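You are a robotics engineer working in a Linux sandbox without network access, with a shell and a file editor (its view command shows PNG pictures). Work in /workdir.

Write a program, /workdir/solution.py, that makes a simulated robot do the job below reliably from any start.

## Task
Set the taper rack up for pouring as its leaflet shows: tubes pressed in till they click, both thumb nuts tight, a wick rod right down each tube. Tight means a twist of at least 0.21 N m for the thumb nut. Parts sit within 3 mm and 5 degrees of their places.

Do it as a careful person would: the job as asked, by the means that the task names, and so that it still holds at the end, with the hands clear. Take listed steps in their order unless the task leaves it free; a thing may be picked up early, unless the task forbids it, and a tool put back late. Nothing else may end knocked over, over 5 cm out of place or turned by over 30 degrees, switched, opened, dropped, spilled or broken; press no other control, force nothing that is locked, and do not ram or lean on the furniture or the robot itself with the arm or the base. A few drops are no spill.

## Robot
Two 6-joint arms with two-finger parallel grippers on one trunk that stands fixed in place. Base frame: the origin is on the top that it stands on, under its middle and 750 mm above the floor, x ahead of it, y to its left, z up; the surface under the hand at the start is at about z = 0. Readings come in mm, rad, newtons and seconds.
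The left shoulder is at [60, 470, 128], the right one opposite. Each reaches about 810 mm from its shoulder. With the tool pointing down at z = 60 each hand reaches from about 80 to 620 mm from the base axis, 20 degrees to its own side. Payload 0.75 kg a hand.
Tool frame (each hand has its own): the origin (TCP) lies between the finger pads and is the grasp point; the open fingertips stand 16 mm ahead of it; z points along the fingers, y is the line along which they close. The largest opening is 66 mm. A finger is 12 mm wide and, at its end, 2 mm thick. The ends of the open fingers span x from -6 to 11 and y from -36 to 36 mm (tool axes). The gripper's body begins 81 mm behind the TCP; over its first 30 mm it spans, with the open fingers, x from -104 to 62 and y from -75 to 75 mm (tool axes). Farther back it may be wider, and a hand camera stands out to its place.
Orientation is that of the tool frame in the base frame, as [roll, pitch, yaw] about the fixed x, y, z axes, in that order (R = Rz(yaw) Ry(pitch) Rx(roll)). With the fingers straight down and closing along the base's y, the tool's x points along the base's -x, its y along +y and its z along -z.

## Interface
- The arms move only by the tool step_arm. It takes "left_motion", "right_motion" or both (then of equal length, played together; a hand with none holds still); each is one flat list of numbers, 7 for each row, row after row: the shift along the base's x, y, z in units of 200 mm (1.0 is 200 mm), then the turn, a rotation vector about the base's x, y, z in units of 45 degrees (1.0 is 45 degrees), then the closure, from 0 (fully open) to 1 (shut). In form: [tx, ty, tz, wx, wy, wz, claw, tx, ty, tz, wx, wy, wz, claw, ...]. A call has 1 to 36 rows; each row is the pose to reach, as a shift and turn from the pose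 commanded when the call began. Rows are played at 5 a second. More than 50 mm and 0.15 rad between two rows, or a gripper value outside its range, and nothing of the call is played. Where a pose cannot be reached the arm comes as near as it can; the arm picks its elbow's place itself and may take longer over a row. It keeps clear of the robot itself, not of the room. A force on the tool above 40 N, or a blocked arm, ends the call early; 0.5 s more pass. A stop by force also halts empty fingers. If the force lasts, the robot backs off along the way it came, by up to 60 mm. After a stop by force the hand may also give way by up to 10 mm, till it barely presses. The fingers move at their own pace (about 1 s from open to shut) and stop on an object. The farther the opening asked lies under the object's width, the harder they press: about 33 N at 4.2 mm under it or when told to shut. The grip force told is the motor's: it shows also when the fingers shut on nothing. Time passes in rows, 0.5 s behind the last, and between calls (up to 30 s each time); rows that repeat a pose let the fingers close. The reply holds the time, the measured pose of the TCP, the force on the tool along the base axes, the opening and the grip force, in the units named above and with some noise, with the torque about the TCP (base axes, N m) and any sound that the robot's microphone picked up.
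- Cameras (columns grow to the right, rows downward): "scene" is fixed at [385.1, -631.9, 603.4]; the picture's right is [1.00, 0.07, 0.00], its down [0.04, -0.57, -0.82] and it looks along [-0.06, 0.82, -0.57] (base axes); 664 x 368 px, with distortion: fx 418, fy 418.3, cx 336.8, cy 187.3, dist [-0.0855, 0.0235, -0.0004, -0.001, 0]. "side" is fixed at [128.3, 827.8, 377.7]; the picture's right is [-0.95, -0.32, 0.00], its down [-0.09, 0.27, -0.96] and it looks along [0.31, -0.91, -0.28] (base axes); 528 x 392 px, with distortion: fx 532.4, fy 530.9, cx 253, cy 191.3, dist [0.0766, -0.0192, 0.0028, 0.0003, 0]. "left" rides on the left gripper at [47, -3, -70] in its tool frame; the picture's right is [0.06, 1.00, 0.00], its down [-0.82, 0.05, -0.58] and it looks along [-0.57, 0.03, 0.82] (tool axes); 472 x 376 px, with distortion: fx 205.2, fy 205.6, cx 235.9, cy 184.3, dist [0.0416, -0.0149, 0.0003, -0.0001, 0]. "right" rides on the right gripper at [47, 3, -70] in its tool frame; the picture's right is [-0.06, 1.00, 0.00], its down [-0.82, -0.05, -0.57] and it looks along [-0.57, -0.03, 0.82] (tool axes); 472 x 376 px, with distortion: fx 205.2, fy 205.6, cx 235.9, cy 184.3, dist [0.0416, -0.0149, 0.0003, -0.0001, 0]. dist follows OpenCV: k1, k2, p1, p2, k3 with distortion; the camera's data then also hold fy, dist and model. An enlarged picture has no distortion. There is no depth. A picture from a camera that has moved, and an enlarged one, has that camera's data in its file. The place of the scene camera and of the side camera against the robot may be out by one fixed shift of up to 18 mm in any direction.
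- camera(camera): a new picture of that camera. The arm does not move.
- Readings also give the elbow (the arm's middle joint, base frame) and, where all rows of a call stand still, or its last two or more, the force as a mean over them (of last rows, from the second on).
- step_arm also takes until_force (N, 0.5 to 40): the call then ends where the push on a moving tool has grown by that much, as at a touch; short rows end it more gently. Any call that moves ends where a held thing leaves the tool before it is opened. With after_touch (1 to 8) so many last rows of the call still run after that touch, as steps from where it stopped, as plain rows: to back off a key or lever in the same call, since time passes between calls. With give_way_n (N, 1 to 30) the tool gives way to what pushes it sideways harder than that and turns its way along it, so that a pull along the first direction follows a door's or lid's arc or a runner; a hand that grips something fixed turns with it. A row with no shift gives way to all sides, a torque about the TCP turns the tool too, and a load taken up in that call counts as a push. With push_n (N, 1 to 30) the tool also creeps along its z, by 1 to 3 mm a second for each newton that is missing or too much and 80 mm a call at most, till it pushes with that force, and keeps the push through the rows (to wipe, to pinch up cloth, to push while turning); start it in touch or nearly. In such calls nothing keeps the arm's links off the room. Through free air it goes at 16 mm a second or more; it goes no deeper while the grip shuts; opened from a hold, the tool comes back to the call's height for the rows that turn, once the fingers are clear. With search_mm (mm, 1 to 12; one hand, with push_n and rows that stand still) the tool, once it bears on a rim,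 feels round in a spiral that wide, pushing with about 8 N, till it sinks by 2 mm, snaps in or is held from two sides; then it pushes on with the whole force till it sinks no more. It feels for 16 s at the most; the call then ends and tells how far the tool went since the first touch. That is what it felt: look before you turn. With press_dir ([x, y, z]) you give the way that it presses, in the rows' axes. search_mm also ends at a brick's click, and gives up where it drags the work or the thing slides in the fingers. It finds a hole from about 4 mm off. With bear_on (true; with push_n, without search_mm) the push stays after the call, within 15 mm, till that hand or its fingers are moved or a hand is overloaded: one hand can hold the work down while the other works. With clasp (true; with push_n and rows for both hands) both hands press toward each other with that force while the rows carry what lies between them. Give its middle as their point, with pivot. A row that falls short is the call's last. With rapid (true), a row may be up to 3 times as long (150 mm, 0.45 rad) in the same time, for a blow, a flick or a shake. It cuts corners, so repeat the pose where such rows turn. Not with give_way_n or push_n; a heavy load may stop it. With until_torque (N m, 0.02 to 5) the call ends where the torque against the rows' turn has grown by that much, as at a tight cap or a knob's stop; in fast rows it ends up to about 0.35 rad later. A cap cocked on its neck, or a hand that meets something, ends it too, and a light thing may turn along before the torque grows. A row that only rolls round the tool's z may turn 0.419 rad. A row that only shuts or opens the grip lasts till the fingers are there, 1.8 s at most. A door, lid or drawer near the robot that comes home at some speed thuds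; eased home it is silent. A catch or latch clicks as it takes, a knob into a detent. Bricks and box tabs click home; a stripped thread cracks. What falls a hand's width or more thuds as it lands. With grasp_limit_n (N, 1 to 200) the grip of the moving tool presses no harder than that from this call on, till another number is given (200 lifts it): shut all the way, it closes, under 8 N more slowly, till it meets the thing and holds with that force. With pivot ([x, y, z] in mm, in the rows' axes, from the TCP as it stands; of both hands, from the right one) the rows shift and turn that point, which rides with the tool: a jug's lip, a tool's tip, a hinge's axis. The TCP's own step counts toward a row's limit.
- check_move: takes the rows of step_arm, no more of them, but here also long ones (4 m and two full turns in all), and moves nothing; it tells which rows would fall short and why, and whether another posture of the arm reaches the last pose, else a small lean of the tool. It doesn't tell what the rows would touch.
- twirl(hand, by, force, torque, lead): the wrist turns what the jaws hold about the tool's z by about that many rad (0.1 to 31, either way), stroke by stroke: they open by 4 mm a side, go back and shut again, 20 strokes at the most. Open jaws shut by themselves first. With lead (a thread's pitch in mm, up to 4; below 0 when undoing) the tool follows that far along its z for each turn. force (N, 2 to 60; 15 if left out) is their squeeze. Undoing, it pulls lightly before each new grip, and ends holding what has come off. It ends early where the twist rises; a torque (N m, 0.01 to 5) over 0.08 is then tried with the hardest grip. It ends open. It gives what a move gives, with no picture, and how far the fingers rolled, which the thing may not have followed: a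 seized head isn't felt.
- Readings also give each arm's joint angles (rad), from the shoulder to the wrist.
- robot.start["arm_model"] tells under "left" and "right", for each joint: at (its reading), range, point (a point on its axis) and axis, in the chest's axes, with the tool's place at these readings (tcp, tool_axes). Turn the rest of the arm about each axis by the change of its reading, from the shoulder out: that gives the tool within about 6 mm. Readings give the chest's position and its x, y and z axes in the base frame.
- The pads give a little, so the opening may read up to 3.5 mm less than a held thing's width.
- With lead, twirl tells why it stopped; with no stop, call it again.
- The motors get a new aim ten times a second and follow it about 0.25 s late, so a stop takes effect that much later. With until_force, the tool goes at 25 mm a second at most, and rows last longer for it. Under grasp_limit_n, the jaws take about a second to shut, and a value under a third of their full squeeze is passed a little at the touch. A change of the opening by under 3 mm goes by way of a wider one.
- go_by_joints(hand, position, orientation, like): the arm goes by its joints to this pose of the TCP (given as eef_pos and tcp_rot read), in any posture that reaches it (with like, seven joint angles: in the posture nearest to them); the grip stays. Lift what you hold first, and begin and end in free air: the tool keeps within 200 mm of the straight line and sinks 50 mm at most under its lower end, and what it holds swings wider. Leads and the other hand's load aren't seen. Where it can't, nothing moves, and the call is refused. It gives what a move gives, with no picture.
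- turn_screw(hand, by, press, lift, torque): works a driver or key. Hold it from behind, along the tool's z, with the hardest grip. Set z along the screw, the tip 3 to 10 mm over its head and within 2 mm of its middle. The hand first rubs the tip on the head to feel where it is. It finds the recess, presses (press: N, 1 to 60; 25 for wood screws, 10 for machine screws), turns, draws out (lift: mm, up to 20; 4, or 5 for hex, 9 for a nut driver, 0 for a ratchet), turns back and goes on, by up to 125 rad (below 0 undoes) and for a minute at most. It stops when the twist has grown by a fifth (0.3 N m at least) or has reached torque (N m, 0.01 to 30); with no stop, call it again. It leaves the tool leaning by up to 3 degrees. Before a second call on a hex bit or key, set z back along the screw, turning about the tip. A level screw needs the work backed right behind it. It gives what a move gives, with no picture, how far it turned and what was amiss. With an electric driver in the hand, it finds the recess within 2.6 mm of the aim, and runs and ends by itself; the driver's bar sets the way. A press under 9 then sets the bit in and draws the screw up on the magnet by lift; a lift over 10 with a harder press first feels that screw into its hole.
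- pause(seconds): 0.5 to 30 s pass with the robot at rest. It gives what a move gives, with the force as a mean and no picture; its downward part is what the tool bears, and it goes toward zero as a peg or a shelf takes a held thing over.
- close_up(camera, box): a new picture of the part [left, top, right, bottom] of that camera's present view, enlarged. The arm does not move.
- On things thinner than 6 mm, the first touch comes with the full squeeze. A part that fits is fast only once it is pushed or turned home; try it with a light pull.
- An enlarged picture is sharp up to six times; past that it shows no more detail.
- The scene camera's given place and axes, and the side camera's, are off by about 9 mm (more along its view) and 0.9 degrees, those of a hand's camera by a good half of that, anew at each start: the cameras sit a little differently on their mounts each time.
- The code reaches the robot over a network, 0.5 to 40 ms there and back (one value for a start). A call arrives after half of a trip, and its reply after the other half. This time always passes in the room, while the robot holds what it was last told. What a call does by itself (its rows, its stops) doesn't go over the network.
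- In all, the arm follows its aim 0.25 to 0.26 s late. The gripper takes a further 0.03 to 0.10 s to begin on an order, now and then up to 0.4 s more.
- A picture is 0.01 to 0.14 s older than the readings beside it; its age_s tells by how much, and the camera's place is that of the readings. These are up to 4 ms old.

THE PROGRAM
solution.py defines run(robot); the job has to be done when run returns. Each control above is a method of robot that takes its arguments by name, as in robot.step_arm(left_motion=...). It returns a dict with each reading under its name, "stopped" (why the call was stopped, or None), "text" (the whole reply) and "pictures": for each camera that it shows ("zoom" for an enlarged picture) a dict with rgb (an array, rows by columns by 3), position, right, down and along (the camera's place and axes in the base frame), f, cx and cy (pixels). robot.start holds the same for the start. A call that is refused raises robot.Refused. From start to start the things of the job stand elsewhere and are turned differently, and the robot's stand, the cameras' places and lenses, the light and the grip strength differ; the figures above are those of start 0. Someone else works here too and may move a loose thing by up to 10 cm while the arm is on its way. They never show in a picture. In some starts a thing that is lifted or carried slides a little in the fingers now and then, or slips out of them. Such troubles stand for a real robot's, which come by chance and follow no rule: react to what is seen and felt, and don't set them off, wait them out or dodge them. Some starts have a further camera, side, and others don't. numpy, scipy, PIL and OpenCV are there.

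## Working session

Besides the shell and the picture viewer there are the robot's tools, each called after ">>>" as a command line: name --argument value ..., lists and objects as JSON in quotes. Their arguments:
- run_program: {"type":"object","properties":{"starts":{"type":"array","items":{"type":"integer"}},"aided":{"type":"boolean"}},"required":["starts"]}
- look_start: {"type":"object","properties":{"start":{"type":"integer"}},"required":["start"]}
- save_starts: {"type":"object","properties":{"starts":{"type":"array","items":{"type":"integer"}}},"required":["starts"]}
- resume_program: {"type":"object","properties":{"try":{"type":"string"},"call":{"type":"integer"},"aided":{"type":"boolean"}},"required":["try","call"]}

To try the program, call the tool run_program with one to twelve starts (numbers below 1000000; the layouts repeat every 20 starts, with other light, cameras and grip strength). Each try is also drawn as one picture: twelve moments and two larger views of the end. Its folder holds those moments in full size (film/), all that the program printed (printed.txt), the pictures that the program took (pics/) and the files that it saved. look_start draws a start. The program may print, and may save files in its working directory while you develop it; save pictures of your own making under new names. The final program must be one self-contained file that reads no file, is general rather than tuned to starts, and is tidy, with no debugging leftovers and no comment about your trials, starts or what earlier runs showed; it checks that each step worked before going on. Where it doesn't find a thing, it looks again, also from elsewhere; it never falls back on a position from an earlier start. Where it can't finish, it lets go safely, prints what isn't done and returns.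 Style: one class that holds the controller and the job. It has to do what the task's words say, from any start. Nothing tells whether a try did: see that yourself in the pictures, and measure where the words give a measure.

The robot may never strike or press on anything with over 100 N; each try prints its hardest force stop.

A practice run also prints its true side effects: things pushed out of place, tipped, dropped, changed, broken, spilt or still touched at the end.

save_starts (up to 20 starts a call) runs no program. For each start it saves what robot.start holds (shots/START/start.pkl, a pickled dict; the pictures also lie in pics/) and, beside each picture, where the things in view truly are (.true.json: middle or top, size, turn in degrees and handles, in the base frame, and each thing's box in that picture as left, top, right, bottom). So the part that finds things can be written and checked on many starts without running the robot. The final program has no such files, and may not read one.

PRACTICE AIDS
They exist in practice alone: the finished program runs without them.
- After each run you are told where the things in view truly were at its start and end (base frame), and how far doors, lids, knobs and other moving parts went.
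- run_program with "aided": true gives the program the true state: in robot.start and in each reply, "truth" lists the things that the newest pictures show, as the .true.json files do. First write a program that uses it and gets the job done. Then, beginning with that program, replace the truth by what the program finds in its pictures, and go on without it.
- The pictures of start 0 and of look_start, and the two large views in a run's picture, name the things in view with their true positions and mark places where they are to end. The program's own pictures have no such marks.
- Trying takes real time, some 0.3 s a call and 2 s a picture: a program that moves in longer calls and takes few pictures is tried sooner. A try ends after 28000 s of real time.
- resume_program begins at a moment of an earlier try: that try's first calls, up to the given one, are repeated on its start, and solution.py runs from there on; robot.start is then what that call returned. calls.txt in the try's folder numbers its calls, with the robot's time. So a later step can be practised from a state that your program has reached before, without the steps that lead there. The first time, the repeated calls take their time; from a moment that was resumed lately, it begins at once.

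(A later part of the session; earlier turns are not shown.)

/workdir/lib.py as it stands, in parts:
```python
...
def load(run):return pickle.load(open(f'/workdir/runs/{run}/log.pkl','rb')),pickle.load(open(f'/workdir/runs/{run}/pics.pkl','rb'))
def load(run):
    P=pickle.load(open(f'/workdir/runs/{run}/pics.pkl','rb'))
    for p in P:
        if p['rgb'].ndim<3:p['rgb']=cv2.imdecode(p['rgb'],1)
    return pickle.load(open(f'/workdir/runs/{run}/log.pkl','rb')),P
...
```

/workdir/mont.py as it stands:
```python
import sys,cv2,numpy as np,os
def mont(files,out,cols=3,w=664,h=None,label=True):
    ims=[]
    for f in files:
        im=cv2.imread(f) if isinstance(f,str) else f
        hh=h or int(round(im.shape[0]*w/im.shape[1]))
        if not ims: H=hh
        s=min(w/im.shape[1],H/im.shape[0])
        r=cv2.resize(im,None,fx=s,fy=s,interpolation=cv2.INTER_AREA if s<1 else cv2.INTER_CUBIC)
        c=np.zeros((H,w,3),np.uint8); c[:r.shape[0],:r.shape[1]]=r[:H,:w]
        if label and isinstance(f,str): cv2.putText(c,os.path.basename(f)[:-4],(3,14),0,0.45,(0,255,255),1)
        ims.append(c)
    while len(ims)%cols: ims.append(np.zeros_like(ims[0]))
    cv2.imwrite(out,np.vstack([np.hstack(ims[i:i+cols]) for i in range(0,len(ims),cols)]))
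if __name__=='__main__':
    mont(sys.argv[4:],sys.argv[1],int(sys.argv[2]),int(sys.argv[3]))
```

>>> run_program --starts '[39,72,38,22,25,29,20,23,24,66,27,28]'

```text
start 39: the program ran to its end; ended at 806 s after 446 calls; force stops 0; side effects: none; picture: runs/031_start39/film.png
truly, at the start (base frame, mm): rack base middle [411.0, 54.0, 59.0], turned -92.0 degrees; wick rod middle [357.0, -222.0, 71.0], turned 92.0 degrees; wick rod middle [355.0, -166.0, 71.0], turned 92.0 degrees; wick rod middle [300.0, -167.0, 71.0], turned 92.0 degrees; wick rod middle [301.0, -223.0, 71.0], turned 92.0 degrees; pouring trough middle [240.0, 88.0, 10.0], turned 59.0 degrees; mould tube middle [423.0, 282.0, 59.0], turned 88.0 degrees; mould tube middle [424.0, 338.0, 59.0], turned 88.0 degrees; mould tube middle [368.0, 340.0, 59.0], turned 88.0 degrees; mould tube middle [367.0, 284.0, 59.0], turned 88.0 degrees; thumb nut middle [239.0, 280.0, 8.0], turned 77.0 degrees; thumb nut middle [94.0, 16.0, 8.0], turned -119.0 degrees; tube block middle [396.0, 311.0, 11.0], turned -92.0 degrees; rod block middle [329.0, -194.0, 20.0], turned -88.0 degrees; taper rack leaflet middle [599.0, 37.0, 133.0], turned -90.0 degrees; lantern post middle [410.0, -380.0, 69.0], turned -90.0 degrees
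truly, at the end (base frame, mm): rack base middle [411.0, 54.0, 59.0], turned -92.0 degrees; wick rod middle [412.0, 73.0, 75.0], turned 153.0 degrees; wick rod middle [409.0, -7.0, 75.0], turned 94.0 degrees; wick rod middle [410.0, 34.0, 75.0], turned 115.0 degrees; wick rod middle [413.0, 113.0, 75.0], turned 139.0 degrees; pouring trough middle [411.0, 53.0, 108.0], turned 88.0 degrees; mould tube middle [414.0, 114.0, 57.0], turned 50.0 degrees; mould tube middle [412.0, 74.0, 57.0], turned 70.0 degrees; mould tube middle [409.0, -6.0, 57.0], turned 57.0 degrees; mould tube middle [410.0, 34.0, 57.0], turned 57.0 degrees; thumb nut middle [416.0, 169.0, 114.0], turned 100.0 degrees; thumb nut middle [406.0, -61.0, 114.0], turned 64.0 degrees; lantern post middle [410.0, -380.0, 69.0], turned -90.0 degrees; lantern post middle [410.0, -440.0, 69.0], turned -90.0 degrees; lantern roof middle [295.0, -420.0, 32.0], turned -85.0 degrees; lantern post middle [470.0, -380.0, 69.0], turned -90.0 degrees
ok | wall 1217 clock 806 | latched | 4 | twist [0.38] None | twist [0.38] None | The rack is set up.

start 72: the program ran to its end; ended at 949 s after 539 calls; force stops 0; side effects: none; picture: runs/031_start72/film.png
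truly, at the start (base frame, mm): rack base middle [421.0, 89.0, 59.0], turned 122.0 degrees; wick rod middle [459.0, -163.0, 71.0], turned 78.0 degrees; wick rod middle [471.0, -108.0, 71.0], turned 78.0 degrees; wick rod middle [418.0, -95.0, 71.0], turned 78.0 degrees; wick rod middle [404.0, -150.0, 71.0], turned 78.0 degrees; pouring trough middle [274.0, 129.0, 10.0], turned 94.0 degrees; mould tube middle [404.0, 289.0, 59.0], turned 78.0 degrees; mould tube middle [416.0, 344.0, 59.0], turned 78.0 degrees; mould tube middle [361.0, 356.0, 59.0], turned 78.0 degrees; mould tube middle [349.0, 301.0, 59.0], turned 78.0 degrees; thumb nut middle [126.0, 146.0, 8.0], turned -152.0 degrees; thumb nut middle [181.0, -114.0, 8.0], turned 81.0 degrees; rod block middle [438.0, -129.0, 20.0], turned -102.0 degrees; tube block middle [382.0, 322.0, 11.0], turned -102.0 degrees; taper rack leaflet middle [641.0, 3.0, 133.0], turned -88.0 degrees; lantern post middle [410.0, -380.0, 69.0], turned -90.0 degrees
truly, at the end (base frame, mm): rack base middle [358.0, 68.0, 59.0], turned 93.0 degrees; wick rod middle [357.0, 88.0, 75.0], turned 96.0 degrees; wick rod middle [361.0, 8.0, 75.0], turned 101.0 degrees; wick rod middle [359.0, 49.0, 75.0], turned 118.0 degrees; wick rod middle [354.0, 128.0, 75.0], turned 140.0 degrees; pouring trough middle [358.0, 68.0, 108.0], turned 93.0 degrees; mould tube middle [354.0, 128.0, 57.0], turned 47.0 degrees; mould tube middle [357.0, 88.0, 57.0], turned 65.0 degrees; mould tube middle [362.0, 8.0, 57.0], turned 71.0 degrees; mould tube middle [359.0, 48.0, 57.0], turned 44.0 degrees; thumb nut middle [351.0, 183.0, 114.0], turned 59.0 degrees; thumb nut middle [365.0, -46.0, 114.0], turned -67.0 degrees; lantern post middle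 [410.0, -380.0, 69.0], turned -90.0 degrees; lantern post middle [410.0, -440.0, 69.0], turned -90.0 degrees; lantern roof middle [295.0, -420.0, 32.0], turned -85.0 degrees; lantern post middle [470.0, -380.0, 69.0], turned -90.0 degrees
ok | wall 1447 clock 949 | latched | 4 | twist [0.28] None | twist [0.32] None | The rack is set up.

start 38: the program ran to its end; ended at 899 s after 485 calls; force stops 0; side effects: none; picture: runs/031_start38/film.png
truly, at the start (base frame, mm): rack base middle [342.0, 112.0, 59.0], turned -82.0 degrees; wick rod middle [437.0, -128.0, 71.0], turned 93.0 degrees; wick rod middle [434.0, -72.0, 71.0], turned 93.0 degrees; wick rod middle [379.0, -73.0, 71.0], turned 93.0 degrees; wick rod middle [381.0, -130.0, 71.0], turned 93.0 degrees; pouring trough middle [145.0, -23.0, 10.0], turned 100.0 degrees; mould tube middle [412.0, 333.0, 59.0], turned 90.0 degrees; mould tube middle [412.0, 389.0, 59.0], turned 90.0 degrees; mould tube middle [356.0, 389.0, 59.0], turned 90.0 degrees; mould tube middle [356.0, 333.0, 59.0], turned 90.0 degrees; thumb nut middle [204.0, 221.0, 8.0], turned -168.0 degrees; thumb nut middle [232.0, 32.0, 8.0], turned 103.0 degrees; lantern post middle [420.0, -390.0, 69.0], turned -90.0 degrees; lantern post middle [360.0, -390.0, 69.0], turned -90.0 degrees; lantern post middle [420.0, -330.0, 69.0], turned -90.0 degrees; lantern post middle [360.0, -330.0, 69.0], turned -90.0 degrees
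truly, at the end (base frame, mm): rack base middle [313.0, 113.0, 59.0], turned -96.0 degrees; wick rod middle [312.0, 93.0, 75.0], turned -171.0 degrees; wick rod middle [307.0, 53.0, 75.0], turned 121.0 degrees; wick rod middle [319.0, 173.0, 75.0], turned 122.0 degrees; wick rod middle [315.0, 133.0, 75.0], turned 171.0 degrees; pouring trough middle [313.0, 113.0, 108.0], turned 84.0 degrees; mould tube middle [319.0, 173.0, 57.0], turned 43.0 degrees; mould tube middle [315.0, 133.0, 57.0], turned 61.0 degrees; mould tube middle [307.0, 54.0, 57.0], turned 67.0 degrees; mould tube middle [311.0, 93.0, 57.0], turned 42.0 degrees; thumb nut middle [324.0, 228.0, 114.0], turned -158.0 degrees; thumb nut middle [302.0, -1.0, 114.0], turned -111.0 degrees; lantern post middle [360.0, -390.0, 69.0], turned -90.0 degrees; lantern post middle [360.0, -330.0, 69.0], turned -90.0 degrees; lantern post middle [420.0, -390.0, 69.0], turned -90.0 degrees; lantern post middle [420.0, -330.0, 69.0], turned -90.0 degrees
ok | wall 1363 clock 899 | latched | 4 | twist [0.38] None | twist [0.38] None | The rack is set up.

start 22: the program ran to its end; ended at 858 s after 461 calls; force stops 0; side effects: none; picture: runs/031_start22/film.png
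truly, at the start (base frame, mm): rack base middle [360.0, 52.0, 59.0], turned -77.0 degrees; wick rod middle [476.0, -222.0, 71.0], turned 90.0 degrees; wick rod middle [476.0, -166.0, 71.0], turned 90.0 degrees; wick rod middle [421.0, -165.0, 71.0], turned 90.0 degrees; wick rod middle [420.0, -221.0, 71.0], turned 90.0 degrees; pouring trough middle [159.0, 161.0, 10.0], turned 112.0 degrees; mould tube middle [465.0, 305.0, 59.0], turned 95.0 degrees; mould tube middle [461.0, 361.0, 59.0], turned 95.0 degrees; mould tube middle [405.0, 357.0, 59.0], turned 95.0 degrees; mould tube middle [409.0, 301.0, 59.0], turned 95.0 degrees; thumb nut middle [265.0, 188.0, 8.0], turned -164.0 degrees; thumb nut middle [227.0, -2.0, 8.0], turned -90.0 degrees; lantern base middle [380.0, -610.0, 14.0], turned -90.0 degrees; lantern candle middle [260.0, -700.0, 28.0], turned 90.0 degrees; lantern pane middle [404.0, -810.0, 56.0], turned -90.0 degrees; lantern post middle [410.0, -440.0, 69.0], turned -90.0 degrees
truly, at the end (base frame, mm): rack base middle [359.0, 52.0, 59.0], turned -77.0 degrees; wick rod middle [364.0, 32.0, 75.0], turned 129.0 degrees; wick rod middle [373.0, -6.0, 75.0], turned 105.0 degrees; wick rod middle [355.0, 71.0, 75.0], turned 74.0 degrees; wick rod middle [346.0, 110.0, 75.0], turned 81.0 degrees; pouring trough middle [359.0, 52.0, 108.0], turned 103.0 degrees; mould tube middle [346.0, 110.0, 57.0], turned 63.0 degrees; mould tube middle [355.0, 71.0, 57.0], turned 77.0 degrees; mould tube middle [373.0, -7.0, 57.0], turned 57.0 degrees; mould tube middle [364.0, 32.0, 57.0], turned 65.0 degrees; thumb nut middle [385.0, -60.0, 114.0], turned -70.0 degrees; thumb nut middle [334.0, 164.0, 114.0], turned -87.0 degrees; lantern post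 middle [410.0, -380.0, 69.0], turned -90.0 degrees; lantern post middle [410.0, -440.0, 69.0], turned -90.0 degrees; lantern roof middle [295.0, -420.0, 32.0], turned -85.0 degrees; lantern post middle [470.0, -380.0, 69.0], turned -90.0 degrees
ok | wall 1300 clock 858 | latched | 4 | twist [0.38] None | twist [0.38] None | The rack is set up.

start 25: the program ran to its end; ended at 418 s after 200 calls; force stops 0; side effects: none; picture: runs/031_start25/film.png
truly, at the start (base frame, mm): rack base middle [316.0, 111.0, 59.0], turned -94.0 degrees; wick rod middle [332.0, -141.0, 71.0], turned 89.0 degrees; wick rod middle [334.0, -86.0, 71.0], turned 89.0 degrees; wick rod middle [279.0, -83.0, 71.0], turned 89.0 degrees; wick rod middle [276.0, -139.0, 71.0], turned 89.0 degrees; pouring trough middle [207.0, 136.0, 10.0], turned -99.0 degrees; mould tube middle [356.0, 323.0, 59.0], turned 64.0 degrees; mould tube middle [381.0, 373.0, 59.0], turned 64.0 degrees; mould tube middle [330.0, 398.0, 59.0], turned 64.0 degrees; mould tube middle [306.0, 347.0, 59.0], turned 64.0 degrees; thumb nut middle [111.0, 297.0, 8.0], turned -121.0 degrees; thumb nut middle [206.0, -141.0, 8.0], turned 165.0 degrees; lantern post middle [420.0, -390.0, 69.0], turned -90.0 degrees; lantern post middle [360.0, -390.0, 69.0], turned -90.0 degrees; lantern post middle [420.0, -330.0, 69.0], turned -90.0 degrees; lantern post middle [360.0, -330.0, 69.0], turned -90.0 degrees
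truly, at the end (base frame, mm): rack base middle [316.0, 111.0, 59.0], turned -94.0 degrees; wick rod middle [332.0, -141.0, 71.0], turned 89.0 degrees; wick rod middle [334.0, -86.0, 71.0], turned 89.0 degrees; wick rod middle [279.0, -83.0, 71.0], turned 89.0 degrees; wick rod middle [276.0, -139.0, 71.0], turned 89.0 degrees; pouring trough middle [207.0, 136.0, 10.0], turned -99.0 degrees; mould tube middle [389.0, 307.0, 27.0], turned 59.0 degrees; mould tube middle [318.0, 131.0, 57.0], turned -49.0 degrees; mould tube middle [312.0, 52.0, 57.0], turned -10.0 degrees; mould tube middle [315.0, 92.0, 57.0], turned 15.0 degrees; thumb nut middle [111.0, 297.0, 8.0], turned -121.0 degrees; thumb nut middle [206.0, -141.0, 8.0], turned 165.0 degrees; lantern post middle [360.0, -390.0, 69.0], turned -90.0 degrees; lantern post middle [360.0, -330.0, 69.0], turned -90.0 degrees; lantern post middle [420.0, -390.0, 69.0], turned -90.0 degrees; lantern post middle [420.0, -330.0, 69.0], turned -90.0 degrees
ok | wall 695 clock 418 | latched | 2 | Trying again: the tube has left the fingers. | Trying again: the hand met something in its way. | Trying again: the hand met something in its way. | Trying again: the hand met something in its way. | Trying again: the hand met something in its way. | Trying again: the hand met something in its way. | Trying again: the hand met something in its way. | Giving up: the tube does not click in. | Not done: 2 tubes to click in, 1 trough to put on, 2 nuts to tighten, 4 rods to put in.

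start 29: the program ran to its end; ended at 33 s after 35 calls; force stops 0; side effects: none; picture: runs/031_start29/film.png
truly, at the start (base frame, mm): rack base middle [316.0, 46.0, 59.0], turned 23.0 degrees; wick rod middle [420.0, -139.0, 71.0], turned 121.0 degrees; wick rod middle [392.0, -91.0, 71.0], turned 121.0 degrees; wick rod middle [344.0, -117.0, 71.0], turned 121.0 degrees; wick rod middle [371.0, -166.0, 71.0], turned 121.0 degrees; pouring trough middle [125.0, 207.0, 10.0], turned 170.0 degrees; mould tube middle [430.0, 360.0, 59.0], turned 119.0 degrees; mould tube middle [402.0, 408.0, 59.0], turned 119.0 degrees; mould tube middle [353.0, 381.0, 59.0], turned 119.0 degrees; mould tube middle [381.0, 332.0, 59.0], turned 119.0 degrees; thumb nut middle [166.0, 325.0, 8.0], turned 113.0 degrees; thumb nut middle [138.0, 63.0, 8.0], turned 30.0 degrees; tube block middle [391.0, 370.0, 11.0], turned -61.0 degrees; rod block middle [382.0, -128.0, 20.0], turned -59.0 degrees; taper rack leaflet middle [581.0, 40.0, 133.0], turned -93.0 degrees; lantern post middle [360.0, -330.0, 69.0], turned -90.0 degrees
truly, at the end (base frame, mm): rack base middle [316.0, 46.0, 59.0], turned 23.0 degrees; wick rod middle [420.0, -139.0, 71.0], turned 121.0 degrees; wick rod middle [392.0, -91.0, 71.0], turned 121.0 degrees; wick rod middle [344.0, -117.0, 71.0], turned 121.0 degrees; wick rod middle [371.0, -166.0, 71.0], turned 121.0 degrees; pouring trough middle [125.0, 207.0, 10.0], turned 170.0 degrees; mould tube middle [430.0, 360.0, 59.0], turned 119.0 degrees; mould tube middle [402.0, 408.0, 59.0], turned 119.0 degrees; mould tube middle [353.0, 381.0, 59.0], turned 119.0 degrees; mould tube middle [381.0, 332.0, 59.0], turned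 119.0 degrees; thumb nut middle [166.0, 325.0, 8.0], turned 113.0 degrees; thumb nut middle [138.0, 63.0, 8.0], turned 30.0 degrees; tube block middle [391.0, 370.0, 11.0], turned -61.0 degrees; rod block middle [382.0, -128.0, 20.0], turned -59.0 degrees; taper rack leaflet middle [581.0, 40.0, 133.0], turned -93.0 degrees; lantern post middle [360.0, -330.0, 69.0], turned -90.0 degrees
ok | wall 49 clock 33 | latched | 0 | Trying again: the arm does not get where it should. | Trying again: the arm does not get where it should. | Giving up: the arm does not get where it should. | Trying again: the arm does not get where it should. | Trying again: the arm does not get where it should. | The hands are not parked: the arm does not get where it should. | Not done: 4 tubes to click in, 1 trough to put on, 2 nuts to tighten, 4 rods to put in.

start 20: the program ran to its end; ended at 653 s after 263 calls; force stops 4, the hardest at 58 N; side effects: none; picture: runs/031_start20/film.png
truly, at the start (base frame, mm): rack base middle [428.0, 66.0, 59.0], turned -95.0 degrees; wick rod middle [450.0, -219.0, 71.0], turned 111.0 degrees; wick rod middle [430.0, -167.0, 71.0], turned 111.0 degrees; wick rod middle [379.0, -185.0, 71.0], turned 111.0 degrees; wick rod middle [397.0, -238.0, 71.0], turned 111.0 degrees; pouring trough middle [145.0, 189.0, 10.0], turned 70.0 degrees; mould tube middle [478.0, 301.0, 59.0], turned 106.0 degrees; mould tube middle [463.0, 355.0, 59.0], turned 106.0 degrees; mould tube middle [409.0, 340.0, 59.0], turned 106.0 degrees; mould tube middle [424.0, 286.0, 59.0], turned 106.0 degrees; thumb nut middle [318.0, 288.0, 8.0], turned 50.0 degrees; thumb nut middle [286.0, 16.0, 8.0], turned 78.0 degrees; tube block middle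 [444.0, 320.0, 11.0], turned -74.0 degrees; rod block middle [415.0, -202.0, 20.0], turned -69.0 degrees; taper rack leaflet middle [630.0, 198.0, 133.0], turned -87.0 degrees; lantern post middle [410.0, -380.0, 69.0], turned -90.0 degrees
truly, at the end (base frame, mm): rack base middle [400.0, 67.0, 59.0], turned -108.0 degrees; wick rod middle [450.0, -219.0, 71.0], turned 111.0 degrees; wick rod middle [430.0, -167.0, 71.0], turned 111.0 degrees; wick rod middle [379.0, -185.0, 71.0], turned 111.0 degrees; wick rod middle [397.0, -238.0, 71.0], turned 111.0 degrees; pouring trough middle [145.0, 189.0, 10.0], turned 70.0 degrees; mould tube middle [427.0, 302.0, 32.0], turned 71.0 degrees; mould tube middle [406.0, 86.0, 57.0], turned 60.0 degrees; mould tube middle [382.0, 10.0, 57.0], turned 72.0 degrees; mould tube middle [394.0, 48.0, 57.0], turned 51.0 degrees; thumb nut middle [318.0, 288.0, 8.0], turned 50.0 degrees; thumb nut middle [286.0, 16.0, 8.0], turned 78.0 degrees; lantern post middle [410.0, -380.0, 69.0], turned -90.0 degrees; lantern post middle [410.0, -440.0, 69.0], turned -90.0 degrees; lantern roof middle [295.0, -420.0, 32.0], turned -85.0 degrees; lantern post middle [470.0, -380.0, 69.0], turned -90.0 degrees
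ok | wall 941 clock 653 | latched | 3 | Trying again: the tube has left the fingers. | Trying again: the hand met something in its way. | Trying again: the arm does not get where it should. | Trying again: the arm does not get where it should. | Trying again: the arm does not get where it should. | Trying again: the arm does not get where it should. | Trying again: the arm does not get where it should. | Giving up: the arm does not get where it should. | Not done: 1 tubes to click in, 1 trough to put on, 2 nuts to tighten, 4 rods to put in.

start 23: the program ran to its end; ended at 853 s after 477 calls; force stops 0; side effects: none; picture: runs/031_start23/film.png
truly, at the start (base frame, mm): rack base middle [391.0, 61.0, 59.0], turned 92.0 degrees; wick rod middle [420.0, -216.0, 71.0], turned 57.0 degrees; wick rod middle [451.0, -170.0, 71.0], turned 57.0 degrees; wick rod middle [406.0, -138.0, 71.0], turned 57.0 degrees; wick rod middle [374.0, -184.0, 71.0], turned 57.0 degrees; pouring trough middle [194.0, 89.0, 10.0], turned -123.0 degrees; mould tube middle [477.0, 280.0, 59.0], turned 92.0 degrees; mould tube middle [475.0, 336.0, 59.0], turned 92.0 degrees; mould tube middle [419.0, 334.0, 59.0], turned 92.0 degrees; mould tube middle [421.0, 278.0, 59.0], turned 92.0 degrees; thumb nut middle [228.0, 299.0, 8.0], turned -120.0 degrees; thumb nut middle [189.0, -73.0, 8.0], turned 116.0 degrees; rod block middle [413.0, -177.0, 20.0], turned -123.0 degrees; tube block middle [448.0, 307.0, 11.0], turned -88.0 degrees; taper rack leaflet middle [637.0, 56.0, 133.0], turned -92.0 degrees; lantern post middle [410.0, -380.0, 69.0], turned -90.0 degrees
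truly, at the end (base frame, mm): rack base middle [391.0, 60.0, 59.0], turned 92.0 degrees; wick rod middle [390.0, 81.0, 75.0], turned 98.0 degrees; wick rod middle [393.0, 0.0, 75.0], turned 28.0 degrees; wick rod middle [392.0, 41.0, 75.0], turned 72.0 degrees; wick rod middle [389.0, 120.0, 75.0], turned 98.0 degrees; pouring trough middle [390.0, 60.0, 108.0], turned -88.0 degrees; mould tube middle [389.0, 120.0, 57.0], turned 45.0 degrees; mould tube middle [390.0, 80.0, 57.0], turned 83.0 degrees; mould tube middle [393.0, 0.0, 57.0], turned 52.0 degrees; mould tube middle [391.0, 40.0, 57.0], turned 55.0 degrees; thumb nut middle [387.0, 175.0, 114.0], turned 168.0 degrees; thumb nut middle [394.0, -55.0, 114.0], turned 25.0 degrees; lantern post middle [410.0, -380.0, 69.0], turned -90.0 degrees; lantern roof middle [295.0, -420.0, 32.0], turned -85.0 degrees; lantern post middle [470.0, -380.0, 69.0], turned -90.0 degrees; post block middle [440.0, -410.0, 14.0], turned -90.0 degrees
ok | wall 1306 clock 853 | latched | 4 | twist [0.34] None | twist [0.34] None | The rack is set up.

start 24: the program ran to its end; ended at 796 s after 437 calls; force stops 0; side effects: none; picture: runs/031_start24/film.png
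truly, at the start (base frame, mm): rack base middle [395.0, 77.0, 59.0], turned -99.0 degrees; wick rod middle [453.0, -185.0, 71.0], turned 94.0 degrees; wick rod middle [449.0, -129.0, 71.0], turned 94.0 degrees; wick rod middle [395.0, -130.0, 71.0], turned 94.0 degrees; wick rod middle [397.0, -187.0, 71.0], turned 94.0 degrees; pouring trough middle [186.0, 133.0, 10.0], turned -160.0 degrees; mould tube middle [433.0, 270.0, 59.0], turned 98.0 degrees; mould tube middle [425.0, 325.0, 59.0], turned 98.0 degrees; mould tube middle [370.0, 318.0, 59.0], turned 98.0 degrees; mould tube middle [377.0, 262.0, 59.0], turned 98.0 degrees; thumb nut middle [176.0, 245.0, 8.0], turned 85.0 degrees; thumb nut middle [268.0, -126.0, 8.0], turned -3.0 degrees; rod block middle [424.0, -158.0, 20.0], turned -86.0 degrees; taper rack leaflet middle [612.0, -33.0, 133.0], turned -92.0 degrees; tube block middle [401.0, 294.0, 11.0], turned -82.0 degrees; lantern post middle [410.0, -380.0, 69.0], turned -90.0 degrees
truly, at the end (base frame, mm): rack base middle [395.0, 77.0, 59.0], turned -99.0 degrees; wick rod middle [393.0, 57.0, 75.0], turned 113.0 degrees; wick rod middle [386.0, 17.0, 75.0], turned 111.0 degrees; wick rod middle [399.0, 96.0, 75.0], turned 82.0 degrees; wick rod middle [404.0, 136.0, 75.0], turned 144.0 degrees; pouring trough middle [395.0, 77.0, 108.0], turned -99.0 degrees; mould tube middle [405.0, 136.0, 57.0], turned 52.0 degrees; mould tube middle [398.0, 96.0, 57.0], turned 62.0 degrees; mould tube middle [386.0, 17.0, 57.0], turned 70.0 degrees; mould tube middle [392.0, 57.0, 57.0], turned 61.0 degrees; thumb nut middle [413.0, 190.0, 114.0], turned -74.0 degrees; thumb nut middle [378.0, -37.0, 114.0], turned -179.0 degrees; lantern post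 middle [410.0, -380.0, 69.0], turned -90.0 degrees; lantern post middle [410.0, -440.0, 69.0], turned -90.0 degrees; lantern roof middle [295.0, -420.0, 32.0], turned -85.0 degrees; lantern post middle [470.0, -380.0, 69.0], turned -90.0 degrees
ok | wall 1236 clock 796 | latched | 4 | twist [0.38] None | twist [0.38] None | The rack is set up.

start 66: the program ran to its end; ended at 837 s after 451 calls; force stops 0; side effects: none; picture: runs/031_start66/film.png
truly, at the start (base frame, mm): rack base middle [416.0, 80.0, 59.0], turned -78.0 degrees; wick rod middle [488.0, -212.0, 71.0], turned 96.0 degrees; wick rod middle [482.0, -156.0, 71.0], turned 96.0 degrees; wick rod middle [427.0, -160.0, 71.0], turned 96.0 degrees; wick rod middle [432.0, -216.0, 71.0], turned 96.0 degrees; pouring trough middle [295.0, 164.0, 10.0], turned -84.0 degrees; mould tube middle [453.0, 275.0, 59.0], turned 66.0 degrees; mould tube middle [476.0, 326.0, 59.0], turned 66.0 degrees; mould tube middle [425.0, 350.0, 59.0], turned 66.0 degrees; mould tube middle [402.0, 299.0, 59.0], turned 66.0 degrees; thumb nut middle [188.0, 216.0, 8.0], turned -32.0 degrees; thumb nut middle [349.0, -170.0, 8.0], turned -128.0 degrees; rod block middle [458.0, -186.0, 20.0], turned -84.0 degrees; tube block middle [439.0, 312.0, 11.0], turned -114.0 degrees; lantern post middle [410.0, -380.0, 69.0], turned -90.0 degrees; lantern post middle [470.0, -380.0, 69.0], turned -90.0 degrees
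truly, at the end (base frame, mm): rack base middle [382.0, 71.0, 59.0], turned -94.0 degrees; wick rod middle [380.0, 51.0, 75.0], turned 129.0 degrees; wick rod middle [378.0, 11.0, 75.0], turned 108.0 degrees; wick rod middle [384.0, 91.0, 75.0], turned 123.0 degrees; wick rod middle [385.0, 131.0, 75.0], turned 97.0 degrees; pouring trough middle [382.0, 71.0, 108.0], turned -94.0 degrees; mould tube middle [383.0, 91.0, 57.0], turned 63.0 degrees; mould tube middle [386.0, 131.0, 57.0], turned 13.0 degrees; mould tube middle [380.0, 51.0, 57.0], turned 20.0 degrees; mould tube middle [377.0, 11.0, 57.0], turned 7.0 degrees; thumb nut middle [390.0, 186.0, 114.0], turned -21.0 degrees; thumb nut middle [373.0, -44.0, 114.0], turned -48.0 degrees; lantern post middle [410.0, -380.0, 69.0], turned -90.0 degrees; lantern post middle [410.0, -440.0, 69.0], turned -90.0 degrees; lantern roof middle [295.0, -420.0, 32.0], turned -85.0 degrees; lantern post middle [470.0, -380.0, 69.0], turned -90.0 degrees
ok | wall 1279 clock 836 | latched | 4 | twist [0.38] None | twist [0.38] None | The rack is set up.

start 27: the program ran to its end; ended at 872 s after 480 calls; force stops 0; side effects: none; picture: runs/031_start27/film.png
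truly, at the start (base frame, mm): rack base middle [418.0, 62.0, 59.0], turned -109.0 degrees; wick rod middle [469.0, -186.0, 71.0], turned 86.0 degrees; wick rod middle [473.0, -130.0, 71.0], turned 86.0 degrees; wick rod middle [419.0, -124.0, 71.0], turned 86.0 degrees; wick rod middle [413.0, -180.0, 71.0], turned 86.0 degrees; pouring trough middle [223.0, 63.0, 10.0], turned -88.0 degrees; mould tube middle [433.0, 304.0, 59.0], turned 127.0 degrees; mould tube middle [399.0, 348.0, 59.0], turned 127.0 degrees; mould tube middle [354.0, 314.0, 59.0], turned 127.0 degrees; mould tube middle [388.0, 270.0, 59.0], turned 127.0 degrees; thumb nut middle [138.0, 166.0, 8.0], turned -159.0 degrees; thumb nut middle [295.0, -62.0, 8.0], turned 121.0 degrees; tube block middle [393.0, 309.0, 11.0], turned -53.0 degrees; rod block middle [444.0, -155.0, 20.0], turned -94.0 degrees; taper rack leaflet middle [647.0, 87.0, 133.0], turned -90.0 degrees; lantern post middle [410.0, -380.0, 69.0], turned -90.0 degrees
truly, at the end (base frame, mm): rack base middle [417.0, 62.0, 59.0], turned -109.0 degrees; wick rod middle [425.0, 80.0, 75.0], turned 97.0 degrees; wick rod middle [398.0, 6.0, 75.0], turned 59.0 degrees; wick rod middle [411.0, 42.0, 75.0], turned 119.0 degrees; wick rod middle [438.0, 118.0, 75.0], turned 98.0 degrees; pouring trough middle [417.0, 62.0, 108.0], turned -110.0 degrees; mould tube middle [437.0, 118.0, 57.0], turned 64.0 degrees; mould tube middle [411.0, 43.0, 57.0], turned 66.0 degrees; mould tube middle [398.0, 5.0, 57.0], turned 99.0 degrees; mould tube middle [424.0, 81.0, 57.0], turned 65.0 degrees; thumb nut middle [456.0, 170.0, 114.0], turned 60.0 degrees; thumb nut middle [379.0, -47.0, 114.0], turned 20.0 degrees; lantern post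 middle [410.0, -380.0, 69.0], turned -90.0 degrees; lantern post middle [410.0, -440.0, 69.0], turned -90.0 degrees; lantern roof middle [295.0, -420.0, 32.0], turned -85.0 degrees; lantern post middle [470.0, -380.0, 69.0], turned -90.0 degrees
ok | wall 1304 clock 872 | latched | 4 | Trying again: the arm does not get where it should. | twist [0.38] None | twist [0.38] None | The rack is set up.

start 28: the program ran to its end; ended at 873 s after 497 calls; force stops 0; side effects: none; picture: runs/031_start28/film.png
truly, at the start (base frame, mm): rack base middle [384.0, 80.0, 59.0], turned -93.0 degrees; wick rod middle [463.0, -214.0, 71.0], turned 99.0 degrees; wick rod middle [455.0, -158.0, 71.0], turned 99.0 degrees; wick rod middle [401.0, -165.0, 71.0], turned 99.0 degrees; wick rod middle [407.0, -220.0, 71.0], turned 99.0 degrees; pouring trough middle [224.0, 75.0, 10.0], turned -130.0 degrees; mould tube middle [431.0, 294.0, 59.0], turned 73.0 degrees; mould tube middle [447.0, 347.0, 59.0], turned 73.0 degrees; mould tube middle [394.0, 364.0, 59.0], turned 73.0 degrees; mould tube middle [377.0, 311.0, 59.0], turned 73.0 degrees; thumb nut middle [214.0, 266.0, 8.0], turned 80.0 degrees; thumb nut middle [301.0, -182.0, 8.0], turned 162.0 degrees; tube block middle [412.0, 329.0, 11.0], turned -107.0 degrees; rod block middle [432.0, -189.0, 20.0], turned -81.0 degrees; taper rack leaflet middle [642.0, 24.0, 133.0], turned -91.0 degrees; lantern post middle [410.0, -380.0, 69.0], turned -90.0 degrees
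truly, at the end (base frame, mm): rack base middle [384.0, 80.0, 59.0], turned -93.0 degrees; wick rod middle [383.0, 60.0, 75.0], turned 127.0 degrees; wick rod middle [380.0, 20.0, 75.0], turned 118.0 degrees; wick rod middle [385.0, 100.0, 75.0], turned 138.0 degrees; wick rod middle [388.0, 140.0, 75.0], turned 176.0 degrees; pouring trough middle [384.0, 80.0, 108.0], turned -93.0 degrees; mould tube middle [385.0, 100.0, 57.0], turned 60.0 degrees; mould tube middle [387.0, 140.0, 57.0], turned 15.0 degrees; mould tube middle [380.0, 21.0, 57.0], turned 64.0 degrees; mould tube middle [383.0, 60.0, 57.0], turned 28.0 degrees; thumb nut middle [391.0, 195.0, 114.0], turned 46.0 degrees; thumb nut middle [377.0, -34.0, 114.0], turned -46.0 degrees; lantern post middle [410.0, -380.0, 69.0], turned -90.0 degrees; lantern post middle [410.0, -440.0, 69.0], turned -90.0 degrees; lantern roof middle [295.0, -420.0, 32.0], turned -85.0 degrees; lantern post middle [470.0, -380.0, 69.0], turned -90.0 degrees
ok | wall 1343 clock 873 | latched | 4 | Trying again: the hand met something in its way. | twist [0.3] None | twist [0.38] None | The rack is set up.
```

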